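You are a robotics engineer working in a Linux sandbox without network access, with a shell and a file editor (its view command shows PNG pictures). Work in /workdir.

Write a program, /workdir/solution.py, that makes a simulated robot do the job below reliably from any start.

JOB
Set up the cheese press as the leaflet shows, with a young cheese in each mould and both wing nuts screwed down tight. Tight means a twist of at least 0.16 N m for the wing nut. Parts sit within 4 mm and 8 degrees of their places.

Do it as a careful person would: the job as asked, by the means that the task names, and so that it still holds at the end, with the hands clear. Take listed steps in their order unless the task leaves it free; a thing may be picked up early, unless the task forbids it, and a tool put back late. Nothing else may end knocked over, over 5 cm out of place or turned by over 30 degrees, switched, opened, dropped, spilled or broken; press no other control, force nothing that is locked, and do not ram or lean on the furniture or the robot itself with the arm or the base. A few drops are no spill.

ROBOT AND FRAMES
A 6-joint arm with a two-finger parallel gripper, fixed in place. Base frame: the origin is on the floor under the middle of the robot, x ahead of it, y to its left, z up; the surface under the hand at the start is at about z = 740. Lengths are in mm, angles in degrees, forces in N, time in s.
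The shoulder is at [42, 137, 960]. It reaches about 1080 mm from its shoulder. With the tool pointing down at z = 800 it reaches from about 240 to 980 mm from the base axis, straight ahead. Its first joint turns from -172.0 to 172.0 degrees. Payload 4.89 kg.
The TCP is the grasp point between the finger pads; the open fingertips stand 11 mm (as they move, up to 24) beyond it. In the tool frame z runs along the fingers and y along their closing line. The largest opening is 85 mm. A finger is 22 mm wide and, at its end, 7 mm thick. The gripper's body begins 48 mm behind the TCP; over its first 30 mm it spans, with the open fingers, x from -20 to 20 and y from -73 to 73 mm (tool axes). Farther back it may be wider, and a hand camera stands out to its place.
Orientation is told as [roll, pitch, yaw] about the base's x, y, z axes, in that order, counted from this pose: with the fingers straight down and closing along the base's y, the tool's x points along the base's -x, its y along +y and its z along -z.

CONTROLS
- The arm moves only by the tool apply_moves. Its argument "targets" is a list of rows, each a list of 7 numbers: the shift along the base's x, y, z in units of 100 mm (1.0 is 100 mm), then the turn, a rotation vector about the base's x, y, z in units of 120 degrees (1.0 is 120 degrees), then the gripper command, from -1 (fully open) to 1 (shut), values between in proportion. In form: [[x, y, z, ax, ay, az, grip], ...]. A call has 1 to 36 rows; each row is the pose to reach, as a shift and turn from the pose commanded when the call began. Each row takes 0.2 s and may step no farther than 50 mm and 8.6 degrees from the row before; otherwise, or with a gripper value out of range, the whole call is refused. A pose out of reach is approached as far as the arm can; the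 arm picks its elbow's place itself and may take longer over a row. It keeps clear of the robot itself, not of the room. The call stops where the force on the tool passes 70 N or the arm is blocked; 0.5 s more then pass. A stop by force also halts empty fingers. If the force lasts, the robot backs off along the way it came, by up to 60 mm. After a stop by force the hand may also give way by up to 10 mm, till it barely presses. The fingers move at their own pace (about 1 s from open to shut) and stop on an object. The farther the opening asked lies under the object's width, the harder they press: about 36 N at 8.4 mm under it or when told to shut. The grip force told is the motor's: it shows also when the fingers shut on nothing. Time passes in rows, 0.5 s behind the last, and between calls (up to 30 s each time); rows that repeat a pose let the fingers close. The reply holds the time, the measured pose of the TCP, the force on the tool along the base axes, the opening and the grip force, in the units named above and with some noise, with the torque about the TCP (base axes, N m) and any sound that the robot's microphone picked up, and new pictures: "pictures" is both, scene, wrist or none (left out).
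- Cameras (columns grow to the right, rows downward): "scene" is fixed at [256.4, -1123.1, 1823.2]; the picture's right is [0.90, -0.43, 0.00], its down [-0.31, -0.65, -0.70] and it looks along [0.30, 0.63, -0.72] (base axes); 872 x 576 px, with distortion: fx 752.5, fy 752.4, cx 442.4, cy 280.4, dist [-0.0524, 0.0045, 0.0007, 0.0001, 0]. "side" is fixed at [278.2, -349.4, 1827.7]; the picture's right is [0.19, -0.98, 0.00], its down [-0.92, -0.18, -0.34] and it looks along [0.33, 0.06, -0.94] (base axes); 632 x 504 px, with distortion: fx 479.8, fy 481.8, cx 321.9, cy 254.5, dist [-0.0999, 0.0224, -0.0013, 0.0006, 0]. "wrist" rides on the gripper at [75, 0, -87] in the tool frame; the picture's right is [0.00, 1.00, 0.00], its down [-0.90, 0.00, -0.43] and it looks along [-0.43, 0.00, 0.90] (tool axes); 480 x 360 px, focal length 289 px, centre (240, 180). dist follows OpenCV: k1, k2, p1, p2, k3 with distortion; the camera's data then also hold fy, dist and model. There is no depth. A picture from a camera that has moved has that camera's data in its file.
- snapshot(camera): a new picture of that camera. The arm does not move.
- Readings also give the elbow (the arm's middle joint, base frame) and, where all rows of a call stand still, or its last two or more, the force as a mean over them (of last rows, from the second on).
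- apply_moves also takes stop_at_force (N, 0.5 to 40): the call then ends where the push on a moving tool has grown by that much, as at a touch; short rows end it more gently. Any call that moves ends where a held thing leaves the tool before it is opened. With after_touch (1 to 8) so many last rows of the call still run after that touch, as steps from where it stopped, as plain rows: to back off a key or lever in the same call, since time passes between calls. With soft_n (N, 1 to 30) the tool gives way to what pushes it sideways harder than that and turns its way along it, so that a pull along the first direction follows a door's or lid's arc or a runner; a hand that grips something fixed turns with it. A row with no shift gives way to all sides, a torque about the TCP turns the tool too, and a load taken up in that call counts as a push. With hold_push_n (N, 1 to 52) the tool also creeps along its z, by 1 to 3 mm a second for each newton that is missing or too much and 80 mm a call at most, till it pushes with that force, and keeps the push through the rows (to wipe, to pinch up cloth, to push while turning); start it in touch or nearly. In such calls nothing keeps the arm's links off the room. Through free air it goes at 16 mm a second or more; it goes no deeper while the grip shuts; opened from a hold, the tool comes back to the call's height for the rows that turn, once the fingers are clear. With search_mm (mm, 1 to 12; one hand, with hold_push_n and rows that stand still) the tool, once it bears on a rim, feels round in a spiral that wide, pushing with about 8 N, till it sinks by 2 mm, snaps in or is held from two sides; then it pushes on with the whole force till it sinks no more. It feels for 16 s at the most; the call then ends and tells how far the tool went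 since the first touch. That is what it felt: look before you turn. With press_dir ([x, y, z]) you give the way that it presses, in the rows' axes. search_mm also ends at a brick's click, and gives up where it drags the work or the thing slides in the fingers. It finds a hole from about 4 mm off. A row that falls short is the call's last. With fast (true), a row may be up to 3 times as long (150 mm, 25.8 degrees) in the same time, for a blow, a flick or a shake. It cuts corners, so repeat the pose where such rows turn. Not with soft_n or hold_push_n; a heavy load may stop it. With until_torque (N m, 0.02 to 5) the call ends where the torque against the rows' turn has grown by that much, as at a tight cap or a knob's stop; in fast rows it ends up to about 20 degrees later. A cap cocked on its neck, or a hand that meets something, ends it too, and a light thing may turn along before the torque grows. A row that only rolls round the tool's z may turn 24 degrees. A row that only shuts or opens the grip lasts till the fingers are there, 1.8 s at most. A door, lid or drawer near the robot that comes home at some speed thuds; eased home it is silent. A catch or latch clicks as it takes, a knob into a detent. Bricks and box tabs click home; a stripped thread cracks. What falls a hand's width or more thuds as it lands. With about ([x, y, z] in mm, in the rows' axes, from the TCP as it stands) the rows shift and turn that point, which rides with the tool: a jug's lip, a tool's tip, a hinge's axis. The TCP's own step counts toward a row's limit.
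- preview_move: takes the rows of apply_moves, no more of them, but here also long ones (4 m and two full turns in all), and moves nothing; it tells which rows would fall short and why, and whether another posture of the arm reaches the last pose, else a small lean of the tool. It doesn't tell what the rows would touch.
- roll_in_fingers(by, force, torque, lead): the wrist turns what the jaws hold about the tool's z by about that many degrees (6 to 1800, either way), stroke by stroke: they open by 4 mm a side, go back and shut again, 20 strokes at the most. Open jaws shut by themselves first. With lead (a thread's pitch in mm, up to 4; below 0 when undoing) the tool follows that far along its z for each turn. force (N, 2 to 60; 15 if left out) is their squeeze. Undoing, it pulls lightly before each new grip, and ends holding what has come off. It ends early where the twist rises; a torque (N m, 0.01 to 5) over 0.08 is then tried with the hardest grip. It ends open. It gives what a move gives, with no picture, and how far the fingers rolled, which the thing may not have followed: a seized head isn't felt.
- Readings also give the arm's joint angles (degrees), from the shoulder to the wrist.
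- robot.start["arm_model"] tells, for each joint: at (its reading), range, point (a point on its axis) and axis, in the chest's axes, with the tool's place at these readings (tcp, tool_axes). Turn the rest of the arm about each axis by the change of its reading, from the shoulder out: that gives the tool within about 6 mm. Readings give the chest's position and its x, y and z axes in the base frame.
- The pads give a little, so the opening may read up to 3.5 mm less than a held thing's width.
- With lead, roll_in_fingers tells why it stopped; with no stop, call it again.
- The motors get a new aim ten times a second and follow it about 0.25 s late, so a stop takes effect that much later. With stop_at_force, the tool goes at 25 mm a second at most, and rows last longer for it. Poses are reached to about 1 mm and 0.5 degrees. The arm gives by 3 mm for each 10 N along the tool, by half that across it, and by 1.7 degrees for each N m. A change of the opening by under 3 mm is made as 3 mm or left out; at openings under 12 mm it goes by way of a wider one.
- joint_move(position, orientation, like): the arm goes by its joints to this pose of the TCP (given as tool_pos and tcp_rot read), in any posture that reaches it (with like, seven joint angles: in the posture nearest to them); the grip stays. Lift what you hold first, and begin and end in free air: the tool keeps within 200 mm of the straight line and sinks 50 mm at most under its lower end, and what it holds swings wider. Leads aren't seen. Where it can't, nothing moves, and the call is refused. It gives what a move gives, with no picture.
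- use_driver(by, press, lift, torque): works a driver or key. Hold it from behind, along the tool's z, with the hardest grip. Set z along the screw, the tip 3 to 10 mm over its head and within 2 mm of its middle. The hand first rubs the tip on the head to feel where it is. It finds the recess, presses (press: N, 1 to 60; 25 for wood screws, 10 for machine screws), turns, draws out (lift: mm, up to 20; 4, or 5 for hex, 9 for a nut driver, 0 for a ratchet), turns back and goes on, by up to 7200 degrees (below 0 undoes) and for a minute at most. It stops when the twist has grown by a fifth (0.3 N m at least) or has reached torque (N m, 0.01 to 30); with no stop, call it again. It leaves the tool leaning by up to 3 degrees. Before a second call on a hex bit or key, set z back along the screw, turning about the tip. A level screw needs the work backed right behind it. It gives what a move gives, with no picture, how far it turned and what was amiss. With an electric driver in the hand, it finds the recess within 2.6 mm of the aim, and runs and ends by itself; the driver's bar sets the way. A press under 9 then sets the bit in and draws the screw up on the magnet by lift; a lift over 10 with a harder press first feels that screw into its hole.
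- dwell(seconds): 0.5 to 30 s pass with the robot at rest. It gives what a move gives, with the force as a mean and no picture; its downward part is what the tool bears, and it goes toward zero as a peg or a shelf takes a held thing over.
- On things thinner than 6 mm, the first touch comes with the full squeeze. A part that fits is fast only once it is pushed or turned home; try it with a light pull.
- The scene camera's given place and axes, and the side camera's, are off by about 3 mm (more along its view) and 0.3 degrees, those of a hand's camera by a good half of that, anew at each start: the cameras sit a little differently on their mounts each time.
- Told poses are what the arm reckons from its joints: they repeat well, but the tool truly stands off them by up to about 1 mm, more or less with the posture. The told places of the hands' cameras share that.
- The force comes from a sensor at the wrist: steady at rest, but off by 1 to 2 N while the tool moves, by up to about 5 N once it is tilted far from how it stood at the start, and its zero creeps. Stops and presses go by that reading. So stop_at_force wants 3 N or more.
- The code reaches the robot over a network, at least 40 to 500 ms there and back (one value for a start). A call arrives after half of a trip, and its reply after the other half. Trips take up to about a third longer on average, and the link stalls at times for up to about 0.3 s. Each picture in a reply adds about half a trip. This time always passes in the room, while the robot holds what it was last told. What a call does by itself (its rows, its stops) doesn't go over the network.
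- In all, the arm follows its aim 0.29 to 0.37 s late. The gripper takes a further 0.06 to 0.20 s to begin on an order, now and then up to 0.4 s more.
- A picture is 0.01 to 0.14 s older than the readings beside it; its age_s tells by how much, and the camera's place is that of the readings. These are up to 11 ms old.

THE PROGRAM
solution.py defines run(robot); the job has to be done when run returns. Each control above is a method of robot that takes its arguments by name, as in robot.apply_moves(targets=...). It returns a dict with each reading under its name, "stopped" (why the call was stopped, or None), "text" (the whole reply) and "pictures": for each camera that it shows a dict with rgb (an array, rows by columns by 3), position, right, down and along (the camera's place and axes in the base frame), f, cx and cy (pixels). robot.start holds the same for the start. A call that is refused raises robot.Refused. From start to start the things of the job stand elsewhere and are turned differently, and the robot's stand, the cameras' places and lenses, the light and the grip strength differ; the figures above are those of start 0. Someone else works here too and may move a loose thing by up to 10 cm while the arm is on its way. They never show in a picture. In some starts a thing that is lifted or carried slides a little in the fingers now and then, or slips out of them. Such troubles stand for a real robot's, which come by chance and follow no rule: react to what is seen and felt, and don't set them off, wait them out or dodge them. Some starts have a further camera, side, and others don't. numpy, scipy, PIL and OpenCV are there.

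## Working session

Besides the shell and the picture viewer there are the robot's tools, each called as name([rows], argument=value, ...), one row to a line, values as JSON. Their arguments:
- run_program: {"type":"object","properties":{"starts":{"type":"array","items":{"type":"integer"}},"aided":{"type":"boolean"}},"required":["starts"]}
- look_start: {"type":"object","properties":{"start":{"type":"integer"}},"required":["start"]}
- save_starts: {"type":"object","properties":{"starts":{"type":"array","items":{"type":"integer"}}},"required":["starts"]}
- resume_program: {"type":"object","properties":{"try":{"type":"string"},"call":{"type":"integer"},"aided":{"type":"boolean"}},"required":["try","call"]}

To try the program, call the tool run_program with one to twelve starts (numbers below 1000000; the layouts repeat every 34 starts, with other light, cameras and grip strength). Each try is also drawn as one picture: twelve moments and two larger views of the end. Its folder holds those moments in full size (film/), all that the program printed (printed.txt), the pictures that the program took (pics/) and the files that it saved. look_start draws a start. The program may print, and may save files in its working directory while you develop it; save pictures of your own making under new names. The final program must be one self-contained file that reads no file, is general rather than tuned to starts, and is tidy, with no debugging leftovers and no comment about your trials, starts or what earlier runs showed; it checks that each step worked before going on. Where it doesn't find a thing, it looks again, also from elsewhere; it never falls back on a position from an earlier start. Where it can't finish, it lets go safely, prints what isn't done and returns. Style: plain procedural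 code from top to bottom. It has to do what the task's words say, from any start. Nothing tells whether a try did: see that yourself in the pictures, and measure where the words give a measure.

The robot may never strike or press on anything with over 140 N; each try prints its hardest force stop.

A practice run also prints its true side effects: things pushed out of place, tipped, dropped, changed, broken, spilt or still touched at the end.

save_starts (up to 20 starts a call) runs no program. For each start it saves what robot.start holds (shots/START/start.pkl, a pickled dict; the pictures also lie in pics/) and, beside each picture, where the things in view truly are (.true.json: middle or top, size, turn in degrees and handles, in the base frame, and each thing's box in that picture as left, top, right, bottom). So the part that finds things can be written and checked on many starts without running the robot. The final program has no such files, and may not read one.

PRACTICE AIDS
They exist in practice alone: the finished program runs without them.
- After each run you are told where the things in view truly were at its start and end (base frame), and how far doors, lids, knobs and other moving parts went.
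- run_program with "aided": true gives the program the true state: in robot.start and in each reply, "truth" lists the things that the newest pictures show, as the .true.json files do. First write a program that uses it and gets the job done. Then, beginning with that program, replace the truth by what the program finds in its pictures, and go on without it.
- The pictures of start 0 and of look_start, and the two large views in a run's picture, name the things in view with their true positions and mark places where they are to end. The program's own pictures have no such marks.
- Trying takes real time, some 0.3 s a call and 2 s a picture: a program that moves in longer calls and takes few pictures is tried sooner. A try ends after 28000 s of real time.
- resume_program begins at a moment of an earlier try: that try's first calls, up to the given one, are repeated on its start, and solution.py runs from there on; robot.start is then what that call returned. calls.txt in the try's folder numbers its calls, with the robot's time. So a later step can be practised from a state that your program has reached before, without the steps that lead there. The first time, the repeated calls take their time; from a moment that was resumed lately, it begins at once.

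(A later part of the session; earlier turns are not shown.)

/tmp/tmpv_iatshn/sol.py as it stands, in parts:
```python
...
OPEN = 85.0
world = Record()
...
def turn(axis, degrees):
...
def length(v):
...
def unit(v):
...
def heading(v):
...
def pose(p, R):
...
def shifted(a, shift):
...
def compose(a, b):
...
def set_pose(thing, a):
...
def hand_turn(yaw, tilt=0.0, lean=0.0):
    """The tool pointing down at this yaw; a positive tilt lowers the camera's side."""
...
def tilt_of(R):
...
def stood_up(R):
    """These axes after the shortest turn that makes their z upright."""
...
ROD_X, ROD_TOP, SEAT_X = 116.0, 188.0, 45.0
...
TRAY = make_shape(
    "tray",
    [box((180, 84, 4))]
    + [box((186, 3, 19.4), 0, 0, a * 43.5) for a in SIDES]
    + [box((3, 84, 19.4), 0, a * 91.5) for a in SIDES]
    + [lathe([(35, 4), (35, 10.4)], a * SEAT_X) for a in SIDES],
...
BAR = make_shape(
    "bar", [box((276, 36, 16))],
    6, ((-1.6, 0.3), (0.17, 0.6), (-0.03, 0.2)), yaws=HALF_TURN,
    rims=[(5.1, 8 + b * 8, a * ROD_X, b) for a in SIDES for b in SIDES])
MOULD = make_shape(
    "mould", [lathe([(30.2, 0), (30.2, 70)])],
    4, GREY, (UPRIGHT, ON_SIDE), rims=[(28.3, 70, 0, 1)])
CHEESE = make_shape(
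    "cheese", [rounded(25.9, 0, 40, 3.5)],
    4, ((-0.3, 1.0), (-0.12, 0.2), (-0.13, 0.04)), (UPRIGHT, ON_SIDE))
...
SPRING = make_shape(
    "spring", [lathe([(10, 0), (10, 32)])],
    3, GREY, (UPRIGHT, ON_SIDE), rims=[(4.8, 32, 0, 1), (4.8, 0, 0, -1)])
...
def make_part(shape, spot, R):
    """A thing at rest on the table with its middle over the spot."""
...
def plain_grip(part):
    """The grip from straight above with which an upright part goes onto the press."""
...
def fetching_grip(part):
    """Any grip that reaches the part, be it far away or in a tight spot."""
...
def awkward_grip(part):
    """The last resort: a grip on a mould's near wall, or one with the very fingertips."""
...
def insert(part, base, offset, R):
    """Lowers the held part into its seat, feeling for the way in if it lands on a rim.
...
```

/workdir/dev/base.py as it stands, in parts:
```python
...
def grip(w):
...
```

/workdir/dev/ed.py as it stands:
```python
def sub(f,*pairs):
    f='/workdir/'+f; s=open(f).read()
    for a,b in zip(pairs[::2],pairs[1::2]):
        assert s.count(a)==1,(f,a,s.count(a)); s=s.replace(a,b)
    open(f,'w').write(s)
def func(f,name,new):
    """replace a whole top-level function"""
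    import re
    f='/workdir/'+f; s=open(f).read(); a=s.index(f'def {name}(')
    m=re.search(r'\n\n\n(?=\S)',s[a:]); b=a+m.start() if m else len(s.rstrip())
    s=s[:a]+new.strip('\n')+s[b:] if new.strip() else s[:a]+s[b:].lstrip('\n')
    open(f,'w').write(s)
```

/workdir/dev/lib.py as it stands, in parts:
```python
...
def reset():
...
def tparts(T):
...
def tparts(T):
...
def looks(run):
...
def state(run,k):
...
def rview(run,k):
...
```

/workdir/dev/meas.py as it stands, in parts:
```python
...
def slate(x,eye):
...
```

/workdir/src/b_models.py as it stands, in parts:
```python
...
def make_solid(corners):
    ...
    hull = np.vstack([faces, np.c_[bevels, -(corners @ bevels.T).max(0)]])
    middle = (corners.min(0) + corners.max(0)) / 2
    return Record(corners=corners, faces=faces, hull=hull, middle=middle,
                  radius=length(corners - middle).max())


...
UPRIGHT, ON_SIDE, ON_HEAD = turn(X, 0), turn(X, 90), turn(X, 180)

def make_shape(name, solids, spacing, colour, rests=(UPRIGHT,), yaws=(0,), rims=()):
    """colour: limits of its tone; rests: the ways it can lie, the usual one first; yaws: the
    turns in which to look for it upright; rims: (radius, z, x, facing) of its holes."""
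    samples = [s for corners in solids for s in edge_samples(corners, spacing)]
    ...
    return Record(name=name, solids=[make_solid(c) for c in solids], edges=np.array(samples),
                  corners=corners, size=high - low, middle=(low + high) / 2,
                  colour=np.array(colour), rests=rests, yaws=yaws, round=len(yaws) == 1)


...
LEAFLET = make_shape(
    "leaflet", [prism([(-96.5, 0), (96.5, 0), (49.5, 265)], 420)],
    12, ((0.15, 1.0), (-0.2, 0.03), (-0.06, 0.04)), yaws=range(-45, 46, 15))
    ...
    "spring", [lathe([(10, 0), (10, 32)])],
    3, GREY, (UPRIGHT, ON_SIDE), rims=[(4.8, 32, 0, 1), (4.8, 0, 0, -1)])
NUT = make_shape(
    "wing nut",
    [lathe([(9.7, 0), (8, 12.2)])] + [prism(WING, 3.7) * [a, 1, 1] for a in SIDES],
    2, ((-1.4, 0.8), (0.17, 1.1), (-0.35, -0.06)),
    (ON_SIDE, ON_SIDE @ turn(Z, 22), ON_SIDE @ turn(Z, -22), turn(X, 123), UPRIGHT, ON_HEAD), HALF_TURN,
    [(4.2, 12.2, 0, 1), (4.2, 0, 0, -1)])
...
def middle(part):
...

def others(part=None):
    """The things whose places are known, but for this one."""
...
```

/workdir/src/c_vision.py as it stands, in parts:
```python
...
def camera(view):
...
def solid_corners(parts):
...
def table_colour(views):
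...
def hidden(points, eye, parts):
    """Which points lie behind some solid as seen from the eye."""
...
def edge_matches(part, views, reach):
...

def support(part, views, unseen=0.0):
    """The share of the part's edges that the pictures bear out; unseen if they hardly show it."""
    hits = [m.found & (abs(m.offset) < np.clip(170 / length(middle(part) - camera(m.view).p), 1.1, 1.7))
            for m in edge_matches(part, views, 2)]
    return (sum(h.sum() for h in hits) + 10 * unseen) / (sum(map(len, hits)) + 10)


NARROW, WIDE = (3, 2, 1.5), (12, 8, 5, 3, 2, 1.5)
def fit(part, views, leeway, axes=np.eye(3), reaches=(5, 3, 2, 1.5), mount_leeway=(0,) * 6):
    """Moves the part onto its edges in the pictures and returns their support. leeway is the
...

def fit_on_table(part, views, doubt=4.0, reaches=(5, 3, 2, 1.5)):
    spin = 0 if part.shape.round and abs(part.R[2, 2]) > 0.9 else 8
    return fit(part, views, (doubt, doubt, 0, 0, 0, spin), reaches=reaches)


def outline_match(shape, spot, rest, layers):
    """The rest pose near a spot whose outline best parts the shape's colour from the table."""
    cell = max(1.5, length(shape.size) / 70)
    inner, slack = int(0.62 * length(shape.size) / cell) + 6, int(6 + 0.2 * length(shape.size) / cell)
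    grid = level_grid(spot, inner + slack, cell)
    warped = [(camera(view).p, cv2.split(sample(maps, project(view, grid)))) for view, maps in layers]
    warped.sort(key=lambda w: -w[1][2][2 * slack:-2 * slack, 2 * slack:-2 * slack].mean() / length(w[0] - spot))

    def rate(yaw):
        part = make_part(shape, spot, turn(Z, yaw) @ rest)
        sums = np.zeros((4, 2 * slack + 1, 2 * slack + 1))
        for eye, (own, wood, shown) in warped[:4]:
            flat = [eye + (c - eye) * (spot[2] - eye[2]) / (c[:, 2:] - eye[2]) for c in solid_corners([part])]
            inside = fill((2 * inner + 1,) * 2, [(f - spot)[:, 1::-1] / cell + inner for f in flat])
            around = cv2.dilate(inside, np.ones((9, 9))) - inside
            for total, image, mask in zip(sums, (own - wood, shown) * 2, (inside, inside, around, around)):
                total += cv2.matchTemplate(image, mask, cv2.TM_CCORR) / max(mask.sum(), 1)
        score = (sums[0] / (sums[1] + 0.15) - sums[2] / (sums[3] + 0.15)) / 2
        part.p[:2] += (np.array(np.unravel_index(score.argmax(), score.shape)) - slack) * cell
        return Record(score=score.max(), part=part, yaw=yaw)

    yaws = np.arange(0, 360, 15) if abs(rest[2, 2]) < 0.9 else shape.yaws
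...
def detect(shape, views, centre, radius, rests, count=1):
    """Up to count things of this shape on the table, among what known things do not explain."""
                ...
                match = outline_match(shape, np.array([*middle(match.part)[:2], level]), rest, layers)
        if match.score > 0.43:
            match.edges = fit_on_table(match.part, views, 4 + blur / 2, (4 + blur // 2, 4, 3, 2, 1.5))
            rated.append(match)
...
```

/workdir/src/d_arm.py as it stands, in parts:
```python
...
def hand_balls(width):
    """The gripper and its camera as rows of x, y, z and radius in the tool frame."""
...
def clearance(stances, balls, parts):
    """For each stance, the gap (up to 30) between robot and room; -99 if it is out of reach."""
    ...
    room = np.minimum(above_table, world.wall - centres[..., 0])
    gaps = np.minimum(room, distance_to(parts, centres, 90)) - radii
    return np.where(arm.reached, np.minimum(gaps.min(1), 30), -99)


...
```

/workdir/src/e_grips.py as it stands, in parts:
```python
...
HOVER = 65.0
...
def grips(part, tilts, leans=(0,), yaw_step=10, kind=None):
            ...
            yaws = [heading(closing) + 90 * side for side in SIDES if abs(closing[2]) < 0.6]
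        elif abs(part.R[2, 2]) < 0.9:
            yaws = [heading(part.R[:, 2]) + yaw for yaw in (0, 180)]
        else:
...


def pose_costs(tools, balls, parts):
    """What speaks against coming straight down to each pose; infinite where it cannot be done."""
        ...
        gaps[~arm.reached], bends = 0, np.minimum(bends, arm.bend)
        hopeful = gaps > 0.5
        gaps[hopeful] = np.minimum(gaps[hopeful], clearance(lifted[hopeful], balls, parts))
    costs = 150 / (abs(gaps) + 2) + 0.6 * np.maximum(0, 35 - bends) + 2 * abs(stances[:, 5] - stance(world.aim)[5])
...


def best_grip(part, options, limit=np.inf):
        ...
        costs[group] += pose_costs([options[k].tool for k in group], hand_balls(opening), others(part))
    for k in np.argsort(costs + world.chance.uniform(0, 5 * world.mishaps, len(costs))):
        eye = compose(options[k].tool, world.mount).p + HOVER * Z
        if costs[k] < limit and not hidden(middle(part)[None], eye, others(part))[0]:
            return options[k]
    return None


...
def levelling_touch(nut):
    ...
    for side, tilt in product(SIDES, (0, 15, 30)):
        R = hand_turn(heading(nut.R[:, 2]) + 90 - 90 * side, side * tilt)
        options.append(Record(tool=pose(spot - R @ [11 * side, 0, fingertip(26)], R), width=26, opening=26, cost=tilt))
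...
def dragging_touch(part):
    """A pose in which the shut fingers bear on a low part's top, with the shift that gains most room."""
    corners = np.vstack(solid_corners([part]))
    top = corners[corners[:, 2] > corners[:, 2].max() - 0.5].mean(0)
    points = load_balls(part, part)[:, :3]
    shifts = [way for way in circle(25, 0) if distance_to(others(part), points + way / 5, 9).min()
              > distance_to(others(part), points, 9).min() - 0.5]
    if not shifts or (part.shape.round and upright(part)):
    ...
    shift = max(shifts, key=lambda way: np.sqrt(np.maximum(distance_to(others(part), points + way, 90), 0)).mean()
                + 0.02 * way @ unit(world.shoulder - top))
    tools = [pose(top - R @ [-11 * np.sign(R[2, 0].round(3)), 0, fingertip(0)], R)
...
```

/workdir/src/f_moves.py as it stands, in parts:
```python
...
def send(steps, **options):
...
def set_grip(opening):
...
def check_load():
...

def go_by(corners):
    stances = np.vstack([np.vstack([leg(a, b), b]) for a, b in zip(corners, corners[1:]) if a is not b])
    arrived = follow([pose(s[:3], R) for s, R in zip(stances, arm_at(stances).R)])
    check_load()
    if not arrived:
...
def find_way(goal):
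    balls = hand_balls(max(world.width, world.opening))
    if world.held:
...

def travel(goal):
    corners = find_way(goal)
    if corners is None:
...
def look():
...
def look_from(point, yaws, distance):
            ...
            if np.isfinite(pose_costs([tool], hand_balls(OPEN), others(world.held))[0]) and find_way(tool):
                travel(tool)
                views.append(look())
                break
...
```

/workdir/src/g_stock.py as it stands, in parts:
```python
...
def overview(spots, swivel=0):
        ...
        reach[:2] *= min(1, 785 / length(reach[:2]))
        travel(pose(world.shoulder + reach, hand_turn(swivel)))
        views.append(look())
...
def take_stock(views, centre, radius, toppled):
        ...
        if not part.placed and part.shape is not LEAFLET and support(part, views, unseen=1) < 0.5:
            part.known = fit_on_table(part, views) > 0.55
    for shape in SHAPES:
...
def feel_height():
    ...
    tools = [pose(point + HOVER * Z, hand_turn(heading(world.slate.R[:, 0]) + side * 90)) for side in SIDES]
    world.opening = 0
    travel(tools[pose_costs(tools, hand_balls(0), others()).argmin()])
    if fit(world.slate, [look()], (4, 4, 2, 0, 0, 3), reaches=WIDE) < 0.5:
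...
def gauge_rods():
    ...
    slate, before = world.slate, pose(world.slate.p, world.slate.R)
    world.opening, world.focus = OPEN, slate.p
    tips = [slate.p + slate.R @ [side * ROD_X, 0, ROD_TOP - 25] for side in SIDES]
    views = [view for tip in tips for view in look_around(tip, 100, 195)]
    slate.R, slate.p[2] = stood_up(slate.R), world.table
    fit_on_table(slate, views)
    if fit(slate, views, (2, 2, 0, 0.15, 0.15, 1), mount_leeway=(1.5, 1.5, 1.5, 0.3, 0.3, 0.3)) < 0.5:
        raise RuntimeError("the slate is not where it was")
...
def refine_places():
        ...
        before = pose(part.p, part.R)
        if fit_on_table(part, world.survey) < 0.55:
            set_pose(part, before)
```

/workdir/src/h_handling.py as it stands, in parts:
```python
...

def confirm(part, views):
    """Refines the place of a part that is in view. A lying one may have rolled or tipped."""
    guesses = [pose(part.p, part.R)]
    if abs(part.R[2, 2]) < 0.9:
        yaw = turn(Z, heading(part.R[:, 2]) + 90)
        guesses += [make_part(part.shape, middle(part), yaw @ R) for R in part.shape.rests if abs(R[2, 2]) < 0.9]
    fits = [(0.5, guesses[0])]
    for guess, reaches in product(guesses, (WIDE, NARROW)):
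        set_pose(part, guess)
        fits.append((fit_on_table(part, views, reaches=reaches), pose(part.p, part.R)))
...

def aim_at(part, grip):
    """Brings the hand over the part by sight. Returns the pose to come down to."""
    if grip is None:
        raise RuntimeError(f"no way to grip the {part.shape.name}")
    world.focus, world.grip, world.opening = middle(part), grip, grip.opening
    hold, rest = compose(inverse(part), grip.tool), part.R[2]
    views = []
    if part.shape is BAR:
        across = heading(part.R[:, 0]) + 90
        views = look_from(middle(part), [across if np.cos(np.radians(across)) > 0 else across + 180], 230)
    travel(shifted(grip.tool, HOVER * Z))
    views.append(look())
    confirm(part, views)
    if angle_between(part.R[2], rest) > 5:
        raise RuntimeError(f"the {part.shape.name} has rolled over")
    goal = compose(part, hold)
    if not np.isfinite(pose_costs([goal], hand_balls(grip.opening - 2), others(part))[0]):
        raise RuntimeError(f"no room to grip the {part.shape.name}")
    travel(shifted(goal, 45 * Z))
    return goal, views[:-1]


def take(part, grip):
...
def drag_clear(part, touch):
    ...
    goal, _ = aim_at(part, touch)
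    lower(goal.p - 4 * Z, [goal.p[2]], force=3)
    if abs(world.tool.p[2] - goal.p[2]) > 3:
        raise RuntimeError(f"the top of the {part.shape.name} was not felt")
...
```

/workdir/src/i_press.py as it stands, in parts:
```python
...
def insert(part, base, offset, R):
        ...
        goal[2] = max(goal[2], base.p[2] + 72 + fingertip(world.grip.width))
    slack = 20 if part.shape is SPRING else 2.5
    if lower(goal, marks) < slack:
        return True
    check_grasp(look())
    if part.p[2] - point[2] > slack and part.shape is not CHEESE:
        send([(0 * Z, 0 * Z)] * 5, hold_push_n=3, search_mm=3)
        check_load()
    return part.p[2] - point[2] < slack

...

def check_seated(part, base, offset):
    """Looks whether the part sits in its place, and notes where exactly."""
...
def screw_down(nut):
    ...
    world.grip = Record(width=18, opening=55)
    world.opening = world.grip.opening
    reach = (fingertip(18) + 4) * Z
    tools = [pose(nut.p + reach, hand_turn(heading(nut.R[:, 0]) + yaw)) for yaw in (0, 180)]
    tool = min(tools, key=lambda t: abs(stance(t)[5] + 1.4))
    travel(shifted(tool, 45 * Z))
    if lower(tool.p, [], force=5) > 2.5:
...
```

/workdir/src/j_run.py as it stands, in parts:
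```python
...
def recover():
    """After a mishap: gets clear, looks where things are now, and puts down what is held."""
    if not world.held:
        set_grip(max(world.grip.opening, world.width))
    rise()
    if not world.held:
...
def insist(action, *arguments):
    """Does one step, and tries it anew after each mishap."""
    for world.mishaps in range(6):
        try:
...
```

```bash
cd /workdir && cp -r src src_022 && python3 - <<'E'
import sys; sys.path.insert(0,'dev')
from ed import *
sub('src/b_models.py',
'''def make_shape(name, solids, spacing, colour, rests=(UPRIGHT,), yaws=(0,), rims=()):
    """colour: limits of its tone; rests: the ways it can lie, the usual one first; yaws: the
    turns in which to look for it upright; rims: (radius, z, x, facing) of its holes."""''',
'''def make_shape(name, solids, spacing, colour, rests=(UPRIGHT,), yaws=(0,), rims=(), crisp=1.0):
    """colour: limits of its tone; rests: the ways it can lie, the usual one first; yaws: the
    turns in which to look for it upright; rims: (radius, z, x, facing) of its holes; crisp:
    the share of its edges that are really there."""''',
'''corners=corners, size=high - low, middle=(low + high) / 2,''','''corners=corners, size=high - low, middle=(low + high) / 2, crisp=crisp,''',
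'''rims=[(4.8, 32, 0, 1), (4.8, 0, 0, -1)])''','''rims=[(4.8, 32, 0, 1), (4.8, 0, 0, -1)], crisp=0.85)''',
'''    middle = (corners.min(0) + corners.max(0)) / 2
    return Record(corners=corners, faces=faces, hull=hull, middle=middle,
                  radius=length(corners - middle).max())''',
'''    middle = (corners.min(0) + corners.max(0)) / 2
    return Record(corners=corners, faces=faces, hull=hull, middle=middle, size=np.ptp(corners, axis=0),
                  radius=length(corners - middle).max())''',
'''def others(part=None):''','''def lying(part):
    return abs(part.R[2, 2]) < 0.9


def bearing(part):
    """Which way the part points: with its axis if it lies, else with its length."""
    return heading(part.R[:, 2 if lying(part) else 0])


def others(part=None):''')
func('src/c_vision.py','support','''
def support(part, views, unseen=0.0):
    """The share of the part's edges that the pictures bear out; unseen if they hardly show it."""
    hits = [m.found & (abs(m.offset) < np.clip(170 / length(middle(part) - camera(m.view).p), 1.1, 1.7))
            for m in edge_matches(part, views, 2)]
    return (sum(h.sum() for h in hits) / part.shape.crisp + 10 * unseen) / (sum(map(len, hits)) + 10)
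''')
func('src/c_vision.py','fit_on_table','''
def fit_on_table(part, views, doubt=4.0, reaches=(5, 3, 2, 1.5)):
    """Fits a part that rests as it did: it may slide and turn, and a nut may roll on its hub."""
    spin = 8 if lying(part) or not part.shape.round else 0
    roll = 4 if part.shape is NUT and abs(part.R[2, 2]) < 0.1 else 0
    return fit(part, views, (doubt, doubt, 0, roll, 0, spin), turn(Z, bearing(part)), reaches)


def fit_best(part, views, guesses, schedules):
    """Fits the part from each of some poses, keeps the best and returns its support."""
    fits = []
    for guess, reaches in product(guesses, schedules):
        set_pose(part, guess)
        fits.append((fit_on_table(part, views, reaches=reaches), pose(part.p, part.R)))
    seen, best = max(fits, key=lambda f: f[0])
    set_pose(part, best)
    return seen


def refit(part, views, doubt=4.0, reach=5):
    """Fits a part that is known roughly. The leaflet's printed frame is easily taken for its edge."""
    if part.shape is not LEAFLET:
        return fit_on_table(part, views, doubt, (reach, 4, 3, 2, 1.5))
    guesses = [compose(part, pose(k * X, turn(Z, yaw))) for k in (-12, -6, 0, 6) for yaw in (-3, 0, 3)]
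    return fit_best(part, views, guesses, [(4, 2, 1.5)])
''')
sub('src/c_vision.py','''        if match.score > 0.43:
            match.edges = fit_on_table(match.part, views, 4 + blur / 2, (4 + blur // 2, 4, 3, 2, 1.5))''',
'''        if match.score > (0.3 if shape is LEAFLET else 0.43):
            match.edges = refit(match.part, views, 4 + blur / 2, 4 + blur // 2)''')
sub('src/g_stock.py','''        if fit_on_table(part, world.survey) < 0.55:''','''        if refit(part, world.survey) < 0.55:''',
'''    fit_on_table(slate, views)
    if fit(slate, views, (2, 2, 0, 0.15, 0.15, 1), mount_leeway=(1.5, 1.5, 1.5, 0.3, 0.3, 0.3)) < 0.5:''',
'''    fit(slate, views, (5, 5, 0, 0, 0, 1), reaches=(20, 14, 9, 5), mount_leeway=(3, 3, 3, 0.4, 0.4, 0.4))
    if fit(slate, views, (2, 2, 0, 0.15, 0.15, 1), mount_leeway=(1.5, 1.5, 1.5, 0.3, 0.3, 0.3)) < 0.6:''')
E
grep -h 'fit slate v[56] \[2, 2' runs/02*/log.txt runs/019*/log.txt | sed -e 's/.* s=\([0-9.]*\) .*/\1/' | sort | tr '\n' ' '
cd dev && cat > t20.py <<'E'
from lib import *
for run in sys.argv[1:]:
    reset(); L=looks(run); state(run,1); t=time.time()
    V=[rview(run,k) for k in range(1,7)]; world.wood=table_colour(V); find_slate(V); lf=world.parts[1]
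    f=detect(LEAFLET,V,np.array([700,V[-1].tool.p[1]+270]),800,[UPRIGHT])
    T=tparts([t for l in L for t in (l['truth'] or []) if 'leaflet' in t['name']][:1])[0]
    if not f: print(run,'none'); continue
    e=lambda p:f'{(p.p-T.p)[:2].round()} {bearing(p)-bearing(T):.1f} s{support(p,V):.2f}'
    a=e(f[0]); state(run,min(len(L)-1,22)); f[0].p[2]=world.table; world.parts[1]=f[0]; refit(f[0],V)
    print(run,a,'>',e(f[0]),f'{time.time()-t:.0f}s',flush=True)
E
OMP_NUM_THREADS=1 python3 t20.py $(ls ../runs | grep -E '^022|^019') | cut -c1-260
```

```text
0.53 0.76 0.77 0.78 0.79 0.80 0.80 0.80 0.81 0.85 0.85 0.86 0.86 0.86 0.87 0.87 0.87 0.88 0.88 0.88 0.88 0.88 0.89 0.89 0.89 0.89 0.89 0.90 0.90 0.90 0.90 0.90 0.91 0.91 0.91 0.91 0.92 0.92 0.92 019_start34 [4. 0.] -0.1 s0.74 > [ 3. -0.] -0.1 s0.74 3s
019_start42 [ 4. -1.] -0.3 s0.78 > [ 4. -1.] -0.4 s0.73 2s
019_start45 [4. 0.] 0.0 s0.79 > [-7.  1.] -0.0 s0.77 3s
019_start47 [ 5. -1.] 0.0 s0.80 > [-4. -2.] -2.2 s0.66 3s
019_start51 [4. 1.] -0.2 s0.68 > [4. 0.] -0.1 s0.76 2s
019_start52 [2. 1.] 0.0 s0.84 > [4. 0.] -0.1 s0.76 3s
019_start56 [6. 3.] 0.1 s0.88 > [5. 2.] 0.1 s0.90 4s
019_start63 [ 3. -2.] -0.2 s0.77 > [-6. -0.] -0.6 s0.79 3s
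019_start64 [6. 1.] -0.1 s0.86 > [5. 0.] 0.2 s0.88 3s
019_start65 [ 6. -2.] 0.4 s0.83 > [3. 1.] 0.4 s0.86 5s
022_start47 [ 5. -1.] 0.1 s0.80 > [ 6. -2.] 0.0 s0.67 3s
022_start52 [3. 0.] 0.1 s0.87 > [5. 0.] 0.1 s0.84 3s
022_start56 [8. 2.] -0.3 s0.88 > [6. 1.] -0.2 s0.90 4s
022_start64 [6. 1.] -0.1 s0.83 > [4. 0.] -0.1 s0.90 3s
022_start74 [-2.  3.] 0.3 s0.91 > [-1.  3.] 0.3 s0.91 3s
022_start77 [ 2. -2.] -0.3 s0.79 > [ 4. -1.] -0.3 s0.73 3s
022_start80 [3. 2.] 0.1 s0.74 > [-5.  3.] 0.6 s0.67 3s
022_start84 [ 3. -1.] -0.4 s0.82 > [ 5. -0.] -0.4 s0.74 3s
022_start89 [ 5. -2.] 0.5 s0.69 > [-10.  -0.] -1.0 s0.66 3s
022_start93 [-0. -1.] 0.1 s0.80 > [ 4. -3.] 0.2 s0.80 3s
022_start95 [ 2. -1.] 0.0 s0.78 > [ 1. -0.] 0.0 s0.78 2s
022_start97 [-8.  3.] -0.4 s0.76 > [4. 1.] -0.0 s0.77 3s
```

```bash
cd /workdir && python3 - <<'E'
import sys; sys.path.insert(0,'dev')
from ed import *
func('src/c_vision.py','refit','''
def fit_roughly_known(part, views, doubt):
    """The leaflet is tried from several poses, as its printed frame is easily taken for its edge."""
    if part.shape is not LEAFLET:
        return fit_on_table(part, views, doubt, (int(doubt), 4, 3, 2, 1.5))
    guesses = [compose(part, pose(k * X, turn(Z, yaw))) for k in (-9, -3, 3) for yaw in (-3, 0, 3)]
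    return fit_best(part, views, guesses, [(4, 2, 1.5)])
''')
sub('src/c_vision.py','''refit(match.part, views, 4 + blur / 2, 4 + blur // 2)''','''fit_roughly_known(match.part, views, 4 + blur / 2)''')
sub('src/g_stock.py','''        if refit(part, world.survey) < 0.55:''','''        if fit_on_table(part, world.survey, reaches=(4, 2, 1.5)) < 0.55:''',
'''        travel(pose(world.shoulder + reach, hand_turn(swivel)))''','''        travel(pose(world.shoulder + reach, hand_turn(swivel)), OPEN)''',
'''    world.opening = 0
    travel(tools[pose_costs(tools, hand_balls(0), others()).argmin()])''','''    travel(tools[pose_costs(tools, hand_balls(0), others()).argmin()], 0)''',
'''    world.opening, world.focus = OPEN, slate.p
''','''    world.focus = slate.p
''')
func('src/d_arm.py','distance_to','''
def distance_to(parts, points, limits):
    """How far each point is from the nearest of the parts, up to its limit."""
    distances = np.broadcast_to(limits, points.shape[:-1]).astype(float).ravel()
    for part in parts:
        local = (points.reshape(-1, 3) - part.p) @ part.R
        close = np.flatnonzero((abs(local - part.shape.middle) - part.shape.size / 2).max(1) < distances)
        for solid in part.shape.solids:
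            near = close[(abs(local[close] - solid.middle) - solid.size / 2).max(1) < distances[close]]
            outside = (local[near] @ solid.hull[:, :3].T + solid.hull[:, 3]).max(1)
            distances[near] = np.minimum(distances[near], outside)
    return distances.reshape(points.shape[:-1])
''')
sub('src/d_arm.py','''distance_to(parts, centres, 90)) - radii
    return np.where(arm.reached, np.minimum(gaps.min(1), 30), -99)''','''distance_to(parts, centres, radii + 30)) - radii
    return np.where(arm.reached, gaps.min(1), -99)''')
sub('src/e_grips.py','''        hopeful = gaps > 0.5
        gaps[hopeful] = np.minimum(gaps[hopeful], clearance(lifted[hopeful], balls, parts))''',
'''        for batch in np.array_split(np.flatnonzero(gaps > 0.5), 1 + len(tools) // 300):
            gaps[batch] = np.minimum(gaps[batch], clearance(lifted[batch], balls, parts))''',
'''    for k in np.argsort(costs + world.chance.uniform(0, 5 * world.mishaps, len(costs))):
        eye = compose(options[k].tool, world.mount).p + HOVER * Z
        if costs[k] < limit and not hidden(middle(part)[None], eye, others(part))[0]:
            return options[k]''','''    corners = np.vstack(solid_corners([part]))
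    for k in np.argsort(costs + world.chance.uniform(0, 5 * min(world.mishaps, 5), len(costs))):
        eye = compose(options[k].tool, world.mount).p + HOVER * Z
        if costs[k] < limit and hidden(corners, eye, others(part)).mean() < 0.4:
            return options[k]''',
'''        elif abs(part.R[2, 2]) < 0.9:
            yaws = [heading(part.R[:, 2]) + yaw for yaw in (0, 180)]''','''        elif lying(part):
            yaws = [bearing(part) + yaw for yaw in (0, 180)]''',
'''hand_turn(heading(nut.R[:, 2]) + 90 - 90 * side''','''hand_turn(bearing(nut) + 90 - 90 * side''',
'''    """A pose in which the shut fingers bear on a low part's top, with the shift that gains most room."""''',
'''    """A pose in which the shut fingers bear on a low part's top, with the shift that gains most
    room. A lying part is drawn lengthwise if possible, since it rolls sideways."""''',
'''                + 0.02 * way @ unit(world.shoulder - top))''','''                + 0.02 * way @ unit(world.shoulder - top) + 0.4 * abs(way @ part.R[:, 2]))''')
sub('src/f_moves.py','''    balls = hand_balls(max(world.width, world.opening))''','''    balls = hand_balls(world.width)''',
'''def travel(goal):
    corners = find_way(goal)''','''def travel(goal, opening=None):
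    """Goes to the goal by a free way. Empty fingers narrow before they go, and widen afterwards."""
    opening = world.opening if world.held or opening is None else opening
    if opening < world.opening:
        set_grip(opening)
    corners = find_way(goal)''',
'''    go_by(corners)
    drift''','''    go_by(corners)
    if opening > world.opening:
        set_grip(opening)
    drift''',
'''                travel(tool)
''','''                travel(tool, OPEN)
''')
func('src/h_handling.py','confirm','''
def confirm(part, views):
    """Refines the place of a part that is in view. A lying one may have rolled or tipped."""
    before = pose(part.p, part.R)
    rests = [turn(Z, bearing(part) + 90) @ R for R in part.shape.rests if lying(part) and abs(R[2, 2]) < 0.9]
    if fit_best(part, views, [before] + [make_part(part.shape, middle(part), R) for R in rests], (WIDE, NARROW)) < 0.5:
        set_pose(part, before)
        raise RuntimeError(f"the {part.shape.name} is not where it was")
''')
func('src/h_handling.py','aim_at','''
def aim_at(part, grip):
    """Brings the hand over the part by sight. Returns the pose to come down to."""
    if grip is None:
        raise RuntimeError(f"no way to grip the {part.shape.name}")
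    world.focus, world.grip = middle(part), grip
    before, views = Record(**vars(part)), []
    if part.shape is BAR:
        across = bearing(part) + 90
        views = look_from(middle(part), [across if np.cos(np.radians(across)) > 0 else across + 180], 230)
    travel(shifted(grip.tool, HOVER * Z), grip.opening)
    views.append(look())
    confirm(part, views)
    if abs(tilt_of(part.R) - tilt_of(before.R)) > 8 or (part.shape is NUT and abs(part.R - before.R)[2, 0] > 0.28):
        raise RuntimeError(f"the {part.shape.name} has rolled over")
    swivel = turn(Z, bearing(part) - bearing(before))
    goal = pose(middle(part) + swivel @ (grip.tool.p - middle(before)), swivel @ grip.tool.R)
    if not np.isfinite(pose_costs([goal], hand_balls(grip.opening - 2), others(part))[0]):
        raise RuntimeError(f"no room to grip the {part.shape.name}")
    travel(shifted(goal, 45 * Z))
    return goal, views[:-1]
''')
sub('src/h_handling.py','''    if abs(world.tool.p[2] - goal.p[2]) > 3:''','''    if not world.reading["stopped"] or world.tool.p[2] > goal.p[2] + 4:''',
'''    lower(goal.p - 4 * Z, [goal.p[2]], force=3)''','''    lower(goal.p - 5 * Z, [goal.p[2]], force=3)''')
sub('src/j_run.py','''    if not world.held:
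        world.opening = OPEN
''','','range(6)','range(10)')
sub('src/i_press.py','''    world.opening = world.grip.opening
''','','''    travel(shifted(tool, 45 * Z))''','''    travel(shifted(tool, 45 * Z), world.grip.opening)''',
'''    slack = 20 if part.shape is SPRING else 2.5
    if lower(goal, marks) < slack:
        return True
    check_grasp(look())
    if part.p[2] - point[2] > slack and part.shape is not CHEESE:
        send([(0 * Z, 0 * Z)] * 5, hold_push_n=3, search_mm=3)
        check_load()
    return part.p[2] - point[2] < slack''','''    if lower(goal, marks) < 2.5:
        return True
    check_grasp(look())
    for _ in range(2):
        if part.p[2] - point[2] > 2.5 and part.shape is not CHEESE:
            send([(0 * Z, 0 * Z)] * 5, hold_push_n=3, search_mm=3)
            check_load()
    return part.p[2] - point[2] < (20 if part.shape is SPRING else 2.5)''')
func('src/i_press.py','check_seated','''
def sits_at(part, point, views):
    """Whether the pictures show the part upright at this point, and if so where exactly."""
    part.p, part.R = point.copy(), stood_up(part.R)
    seen = fit(part, views, (1.5, 1.5, 1.5, 1, 1, 0 if part.shape.round else 2))
    seated = seen > 0.45 and length(part.p - point) < 3.5 and tilt_of(part.R) < 6
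    if seated and part.shape in (TRAY, MOULD):
        part.p[2], part.R = point[2], stood_up(part.R)
        fit(part, views, (1.5, 1.5, 0, 0, 0, 0 if part.shape.round else 1), reaches=NARROW)
    return seated


def find_over(part, point, views):
    """Looks for the part on its way down to the point, where it may have caught."""
    fits = []
    for height in range(0, 48, 4):
        part.p, part.R = point + height * Z, stood_up(part.R)
        fits.append((fit(part, views, (2, 2, 2, 2, 2, 0 if part.shape.round else 4)), pose(part.p, part.R)))
    seen, best = max(fits, key=lambda f: f[0])
    set_pose(part, best)
    part.known = seen > 0.45


def check_seated(part, base, offset):
    """Looks whether the part sits in its place, and from more sides when in doubt."""
    point, _ = seat_point(part, base, offset)
    views = [look()] + (look_from(point, [heading(point - world.shoulder)], 200) if part.shape is TRAY else [])
    if part.shape is CHEESE:
        part.p = point
        part.known = part.placed = cheese_shows(base, views[0]) or any(
            cheese_shows(base, view) for view in look_around(point + 45 * Z, 60, 200))
    elif sits_at(part, point, views):
        part.placed = True
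    else:
        views += look_around(point + part.shape.middle, 60, 200)
        find_over(part, point, views)
        part.placed = part.known and length(part.p - point) < 3.5 and sits_at(part, point, views)
    if not part.placed:
        raise RuntimeError(f"the {part.shape.name} does not sit in its place")
''')
E
grep -n "abs(part.R\[2, 2\])\|abs(R\[2, 2\])" src/*.py; grep -v '^    [0-9]* LOOK' runs/022_start95/log.txt | grep -A22 'insert spring' | cut -c1-250 | tail -42
```

```text
src/b_models.py:152:    return abs(part.R[2, 2]) < 0.9
src/c_vision.py:195:    roll = 4 if part.shape is NUT and abs(part.R[2, 2]) < 0.1 else 0
src/h_handling.py:6:    rests = [turn(Z, bearing(part) + 90) @ R for R in part.shape.rests if lying(part) and abs(R[2, 2]) < 0.9]
  check_base slate support 0.86
    286 t513.4 n3 [737.9, 98.1, 976.9] [-0.1, 0.0, -96.3] F [-0.3, 0.4, -0.2] T 0.0 w 19.2 17.6 
    287 t518.8 n24 stop_=4 [738.2, 98.5, 922.9] [-0.1, 0.0, -96.3] F [0.0, 0.1, 1.2] T 0.0 w 19.2 17.7 
  lower short 0.1
    288 t520.3 n2 [738.2, 98.5, 922.8] [-0.1, 0.0, -96.3] F [-0.4, 0.3, 0.0] T 0.0 w 34.4 0.0 
    289 t522.0 n5 [737.8, 98.6, 987.9] [-0.1, 0.0, -96.3] F [-0.3, 0.2, -0.1] T -0.01 w 34.4 0.1 
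check_seated spring slate  cpu 33
  fit spring v1 [1.5, 1.5, 1.5, 1, 1, 0] s=0.75 moved [-0.0, 0.3, -0.2] [-0.1, -0.0, 0.0] at [737.8, 98.3, 884.8] err [-0.2, -0.6, -1.2] tilt 0.1/0
put_in spring slate  cpu 33
take spring tilt0 c0 cpu 34
    291 t525.6 n13 [592.3, -3.7, 842.6] [0.0, 0.0, -110.4] F [-0.3, 0.4, 0.5] T 0.0 w 34.4 0.1 
  fit spring v1 [4.0, 4.0, 0, 0, 0, 0] s=0.69 moved [0.2, -0.5, 0.0] [0.0, 0.0, 0.0] at [592.9, -4.5, 739.0] err [-1.1, -0.5, -1.0] tilt 0.0/0
  fit spring v1 [4.0, 4.0, 0, 0, 0, 0] s=0.69 moved [0.2, -0.5, 0.0] [0.0, 0.0, 0.0] at [592.9, -4.5, 739.0] err [-1.1, -0.5, -1.0] tilt 0.0/0
    293 t527.1 n3 [593.1, -4.5, 821.7] [0.0, 0.0, -110.5] F [-0.7, 0.7, 0.0] T 0.01 w 34.4 0.1 
    294 t530.4 n13 stop_=5 [593.1, -4.7, 777.8] [0.0, 0.0, -110.5] F [-0.4, 0.3, 0.3] T 0.0 w 34.4 0.1 
  lower short 0.3
  fit spring v1 [1.5, 1.5, 0, 0, 0, 0] s=0.74 moved [-0.0, -0.4, 0.0] [0.0, 0.0, 0.0] at [592.9, -4.8, 739.0] err [-1.1, -0.8, -1.0] tilt 0.0/0
    296 t532.3 n2 [593.1, -4.7, 778.0] [0.0, 0.0, -110.5] F [-0.6, 0.3, 0.5] T 0.01 w 18.4 17.3 
  fit spring v1 [1, 0.5, 0.1, 0.3, 0.3, 1] s=0.81 moved [-0.3, -0.6, 0.0] [-0.0, 0.0, 0.0] at [592.7, -5.5, 739.0] err [-0.3, -0.5, -1.0] tilt 0.0/0
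--
insert spring slate   cpu 34
    299 t538.1 n18 [721.4, 330.2, 991.2] [0.2, 0.2, -80.3] F [-0.5, 0.6, -0.4] T -0.02 w 18.4 16.8 
  fit spring v1 [0.5, 0.1, 0.5, 0.1, 0.3, 0.2] s=0.65 moved [0.0, -0.2, 0.2] [0.0, 0.0, 0.0] at [721.6, 329.3, 950.4] err [-0.4, -1.8, -1.6] tilt 0.3/0
  fit spring v1 [3, 0.2, 3, 0.1, 5, 0.5] s=0.71 moved [0.2, -1.1, -0.7] [-2.0, -0.3, -0.0] at [721.9, 327.6, 949.7] err [-0.2, -2.9, -2.3] tilt 1.8/0
  check_grasp support 0.65/0.81 grasp [-1.1, -0.1, 40.8] err [-0.4, -1.8, -1.6] tilt 0.3/0
  check_base slate support 0.83
    301 t539.6 n3 [721.2, 330.5, 980.0] [0.1, 0.2, -80.4] F [-0.7, 0.9, 0.2] T 0.0 w 18.4 18.4 
    302 t544.1 n24 stop_=4 [721.4, 330.3, 937.8] [0.1, 0.2, -80.4] F [0.1, 0.9, 0.7] T 0.0 w 18.4 18.1 stopped in row 19: the force on the tool changed by as much as was asked; the commanded pose now lies on the row's line, as far along as the tool g
  lower short 12.0
    303 t545.4 n2 [721.4, 330.3, 937.8] [0.1, 0.2, -80.4] F [-0.1, 0.5, 0.1] T 0.0 w 34.0 0.0 
    304 t547.1 n5 [721.6, 330.8, 1002.7] [-0.1, 0.0, -80.3] F [-0.4, 0.5, -0.5] T -0.03 w 34.0 0.1 
check_seated spring slate  cpu 34
  fit spring v1 [1.5, 1.5, 1.5, 1, 1, 0] s=0.39 moved [0.1, -1.7, 0.5] [-0.0, -0.0, -0.0] at [721.7, 327.8, 885.6] err [-0.3, -3.2, -13.4] tilt 0.0/0
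!! check_seated the spring does not sit in its place
!! put_in the spring does not sit in its place
recover cpu 34
    306 t548.4 n2 [721.6, 330.8, 1002.7] [-0.1, 0.0, -80.3] F [-0.2, 0.4, -0.6] T -0.02 w 34.0 0.1 
    307 t550.0 n5 [721.4, 330.5, 1067.4] [-0.1, 0.0, -80.4] F [-0.1, 0.6, 0.2] T -0.02 w 34.0 0.2 
    308 t552.5 n9 [686.0, 352.9, 989.9] [-0.3, -0.1, -33.9] F [-0.1, 0.5, 0.4] T 0.0 w 85.1 0.0 
    310 t555.5 n11 [682.7, 310.2, 989.9] [0.0, -0.2, 26.6] F [-0.3, 0.8, -0.3] T 0.0 w 85.1 0.0 
    312 t558.6 n11 [719.0, 286.7, 990.0] [-0.1, 0.1, 86.6] F [-0.4, 0.4, -0.5] T -0.01 w 85.1 0.1 
put_in spring slate  cpu 34
```

```bash
cd /workdir && python3 - <<'E'
import sys; sys.path.insert(0,'dev')
from ed import *
func('src/i_press.py','sits_at','''
def fit_over(part, point, heights, views):
    """Finds the part at one of these heights over the point, and returns its support."""
    fits, R = [], stood_up(part.R)
    for height in heights:
        set_pose(part, pose(point + height * Z, R))
        fits.append((fit(part, views, (1.5, 1.5, 1.5, 1, 1, 0 if part.shape.round else 2)), pose(part.p, part.R)))
    seen, best = max(fits, key=lambda f: f[0])
    set_pose(part, best)
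    return seen
''')
func('src/i_press.py','find_over','')
func('src/i_press.py','check_seated','''
def check_seated(part, base, offset):
    """Looks whether the part sits in its place, and notes where exactly. When in doubt it looks
    from more sides, and also higher up, where the part may have caught."""
    point, _ = seat_point(part, base, offset)
    views = [look()] + (look_from(point, [heading(point - world.shoulder)], 200) if part.shape is TRAY else [])
    if part.shape is CHEESE:
        part.p = point
        part.known = cheese_shows(base, views[0]) or any(
            cheese_shows(base, view) for view in look_around(point + 45 * Z, 60, 200))
    elif part.p[2] > point[2] + 2.5 or fit_over(part, point, [0], views) < 0.62 or length(part.p - point) > 3:
        views += look_around(point + part.shape.middle, 70, 200)
        part.known = fit_over(part, point, range(0, 48, 4), views) > 0.45
    part.placed = part.known and length(part.p - point) < 3.5 and tilt_of(part.R) < 6
    if not part.placed:
        raise RuntimeError(f"the {part.shape.name} does not sit in its place")
    if part.shape in (TRAY, MOULD):
        part.p[2], part.R = point[2], stood_up(part.R)
        fit(part, views, (1.5, 1.5, 0, 0, 0, 0 if part.shape.round else 1), reaches=NARROW)
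''')
E
cd dev && cat > t21.py <<'E'
from lib import *
reset(); run='022_start95'; L=looks(run); n=len(L); print(n,[l['call'] for l in L[-6:]])
k0=[i for i,l in enumerate(L) if l['call']>=305][0]; state(run,k0)
sp=min([p for p in world.parts if p.shape is SPRING],key=lambda p:length(p.p-[721,330,900])); pt=seat_point(sp,world.slate,ROD_X)[0]; print(sp.p,pt)
V=[rview(run,k) for k in range(k0,n)]
for h in range(0,24,4): print(h,round(fit_over(sp,pt,[h],V),2),sp.p-pt, round(fit_over(sp,pt,[h],V[:1]),2),sp.p-pt)
fit_over(sp,pt,range(0,48,4),V); world.wall=1100; world.aim=world.tool
g=plain_grip(sp); print(g and g.tool.p)
t=time.time(); g=fetching_grip(sp); print(time.time()-t); t=time.time(); g=awkward_grip(sp); print(time.time()-t)
import resource; print(resource.getrusage(0).ru_maxrss/1e3,'MB')
# nut roll
run='022_start77'; L=looks(run)
for k,l in enumerate(L[:60]):
    state(run,k)
    if world.held: continue
    for p in world.parts:
        if p.shape is NUT and p.known and lying(p) and length(middle(p)-world.tool.p)<110:
            r0=p.R[2,0]; v=rview(run,k)
            try: confirm(p,[v])
            except RuntimeError as e: print(k,e); continue
            print(k,p.p.round(1),f'roll {np.degrees(np.arcsin(r0)):.0f} > {np.degrees(np.arcsin(p.R[2,0])):.0f} bearing {bearing(p):.1f} tilt {tilt_of(p.R):.1f} s {support(p,[v]):.2f}')
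E
OMP_NUM_THREADS=1 python3 t21.py
```

```text
108 [297, 300, 305, 309, 311, 313]
[721.56 329.34 896.97] [721.52 329.51 885.01]
0 0.6 [-0.06  0.59  0.56] 0.46 [ 0.14 -1.75  0.54]
4 0.56 [-0.13 -0.38  6.93] 0.9 [ 0.4  -2.46  5.48]
8 0.66 [-0.06  0.03 10.21] 0.87 [ 0.02 -0.94  8.58]
12 0.99 [-0.14  1.19 13.14] 0.9 [-0.2   0.47 11.58]
16 0.98 [-0.16  1.19 13.23] 0.87 [-0.35  1.6  14.49]
20 0.6 [-0.07  1.08 19.74] 0.44 [-0.04 -0.07 20.02]
[721.36 330.62 936.67]
4.107331275939941
14.270164489746094
346.308 MB
19 [833.8  77.2 749.3] roll 0 > 1 bearing 8.3 tilt 90.0 s 0.86
20 the wing nut is not where it was
24 [851.6 136.6 749.4] roll 22 > 20 bearing -6.1 tilt 90.0 s 0.80
25 [849.6 143.1 749.4] roll 22 > -19 bearing -6.3 tilt 90.0 s 0.83
26 [849.7 143.4 749.4] roll -22 > -19 bearing -5.7 tilt 90.0 s 0.82
27 [849.9 143.5 749.4] roll -22 > -19 bearing -6.6 tilt 90.0 s 0.87
30 [604.9 421.  749.4] roll -22 > -20 bearing 26.7 tilt 89.9 s 0.79
30 [678.7 443.6 749.3] roll 0 > 0 bearing 7.1 tilt 90.0 s 0.84
31 [604.9 421.2 749.4] roll -22 > -20 bearing 26.3 tilt 90.0 s 0.78
31 [678.6 443.8 749.3] roll 0 > -1 bearing 7.7 tilt 90.0 s 0.85
35 [605.  421.2 749.4] roll 0 > -19 bearing 26.6 tilt 90.1 s 0.84
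35 [678.6 443.9 749.3] roll 0 > 1 bearing 7.3 tilt 90.0 s 0.86
39 [605.3 421.3 749.3] roll -22 > -2 bearing 29.4 tilt 90.0 s 0.76
39 [678.8 444.1 749.3] roll 0 > -1 bearing 7.2 tilt 90.0 s 0.87
43 [605.2 421.3 749.4] roll 0 > -21 bearing 26.6 tilt 90.0 s 0.84
43 [679.  444.  749.3] roll 0 > 1 bearing 7.0 tilt 90.0 s 0.84
47 [604.9 420.9 749.4] roll -22 > -20 bearing 26.7 tilt 90.0 s 0.78
47 [678.7 443.6 749.3] roll 0 > -1 bearing 7.6 tilt 90.0 s 0.84
48 [610.5 420.  753.5] roll -22 > 0 bearing 27.4 tilt 123.0 s 0.82
48 [678.7 443.7 749.3] roll 0 > -1 bearing 7.6 tilt 90.0 s 0.86
49 [610.6 420.  753.5] roll 0 > 0 bearing 26.4 tilt 123.0 s 0.81
49 [678.7 443.6 749.3] roll 0 > 0 bearing 7.2 tilt 90.0 s 0.87
50 [610.7 420.3 753.5] roll 0 > 0 bearing 27.2 tilt 123.0 s 0.79
50 [679.3 444.1 749.3] roll 0 > 1 bearing 6.9 tilt 90.0 s 0.76
53 [604.4 423.9 753.5] roll 0 > 0 bearing 12.5 tilt 123.0 s 0.82
53 [678.7 443.8 749.3] roll 0 > -0 bearing 7.1 tilt 90.0 s 0.84
54 [602.5 423.7 753.5] roll 0 > 0 bearing 12.0 tilt 123.0 s 0.77
54 the wing nut is not where it was
55 [601.  423.4 753.5] roll 0 > 0 bearing 13.1 tilt 123.0 s 0.82
55 [678.  443.6 749.3] roll 0 > 0 bearing 8.0 tilt 90.0 s 0.77
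```

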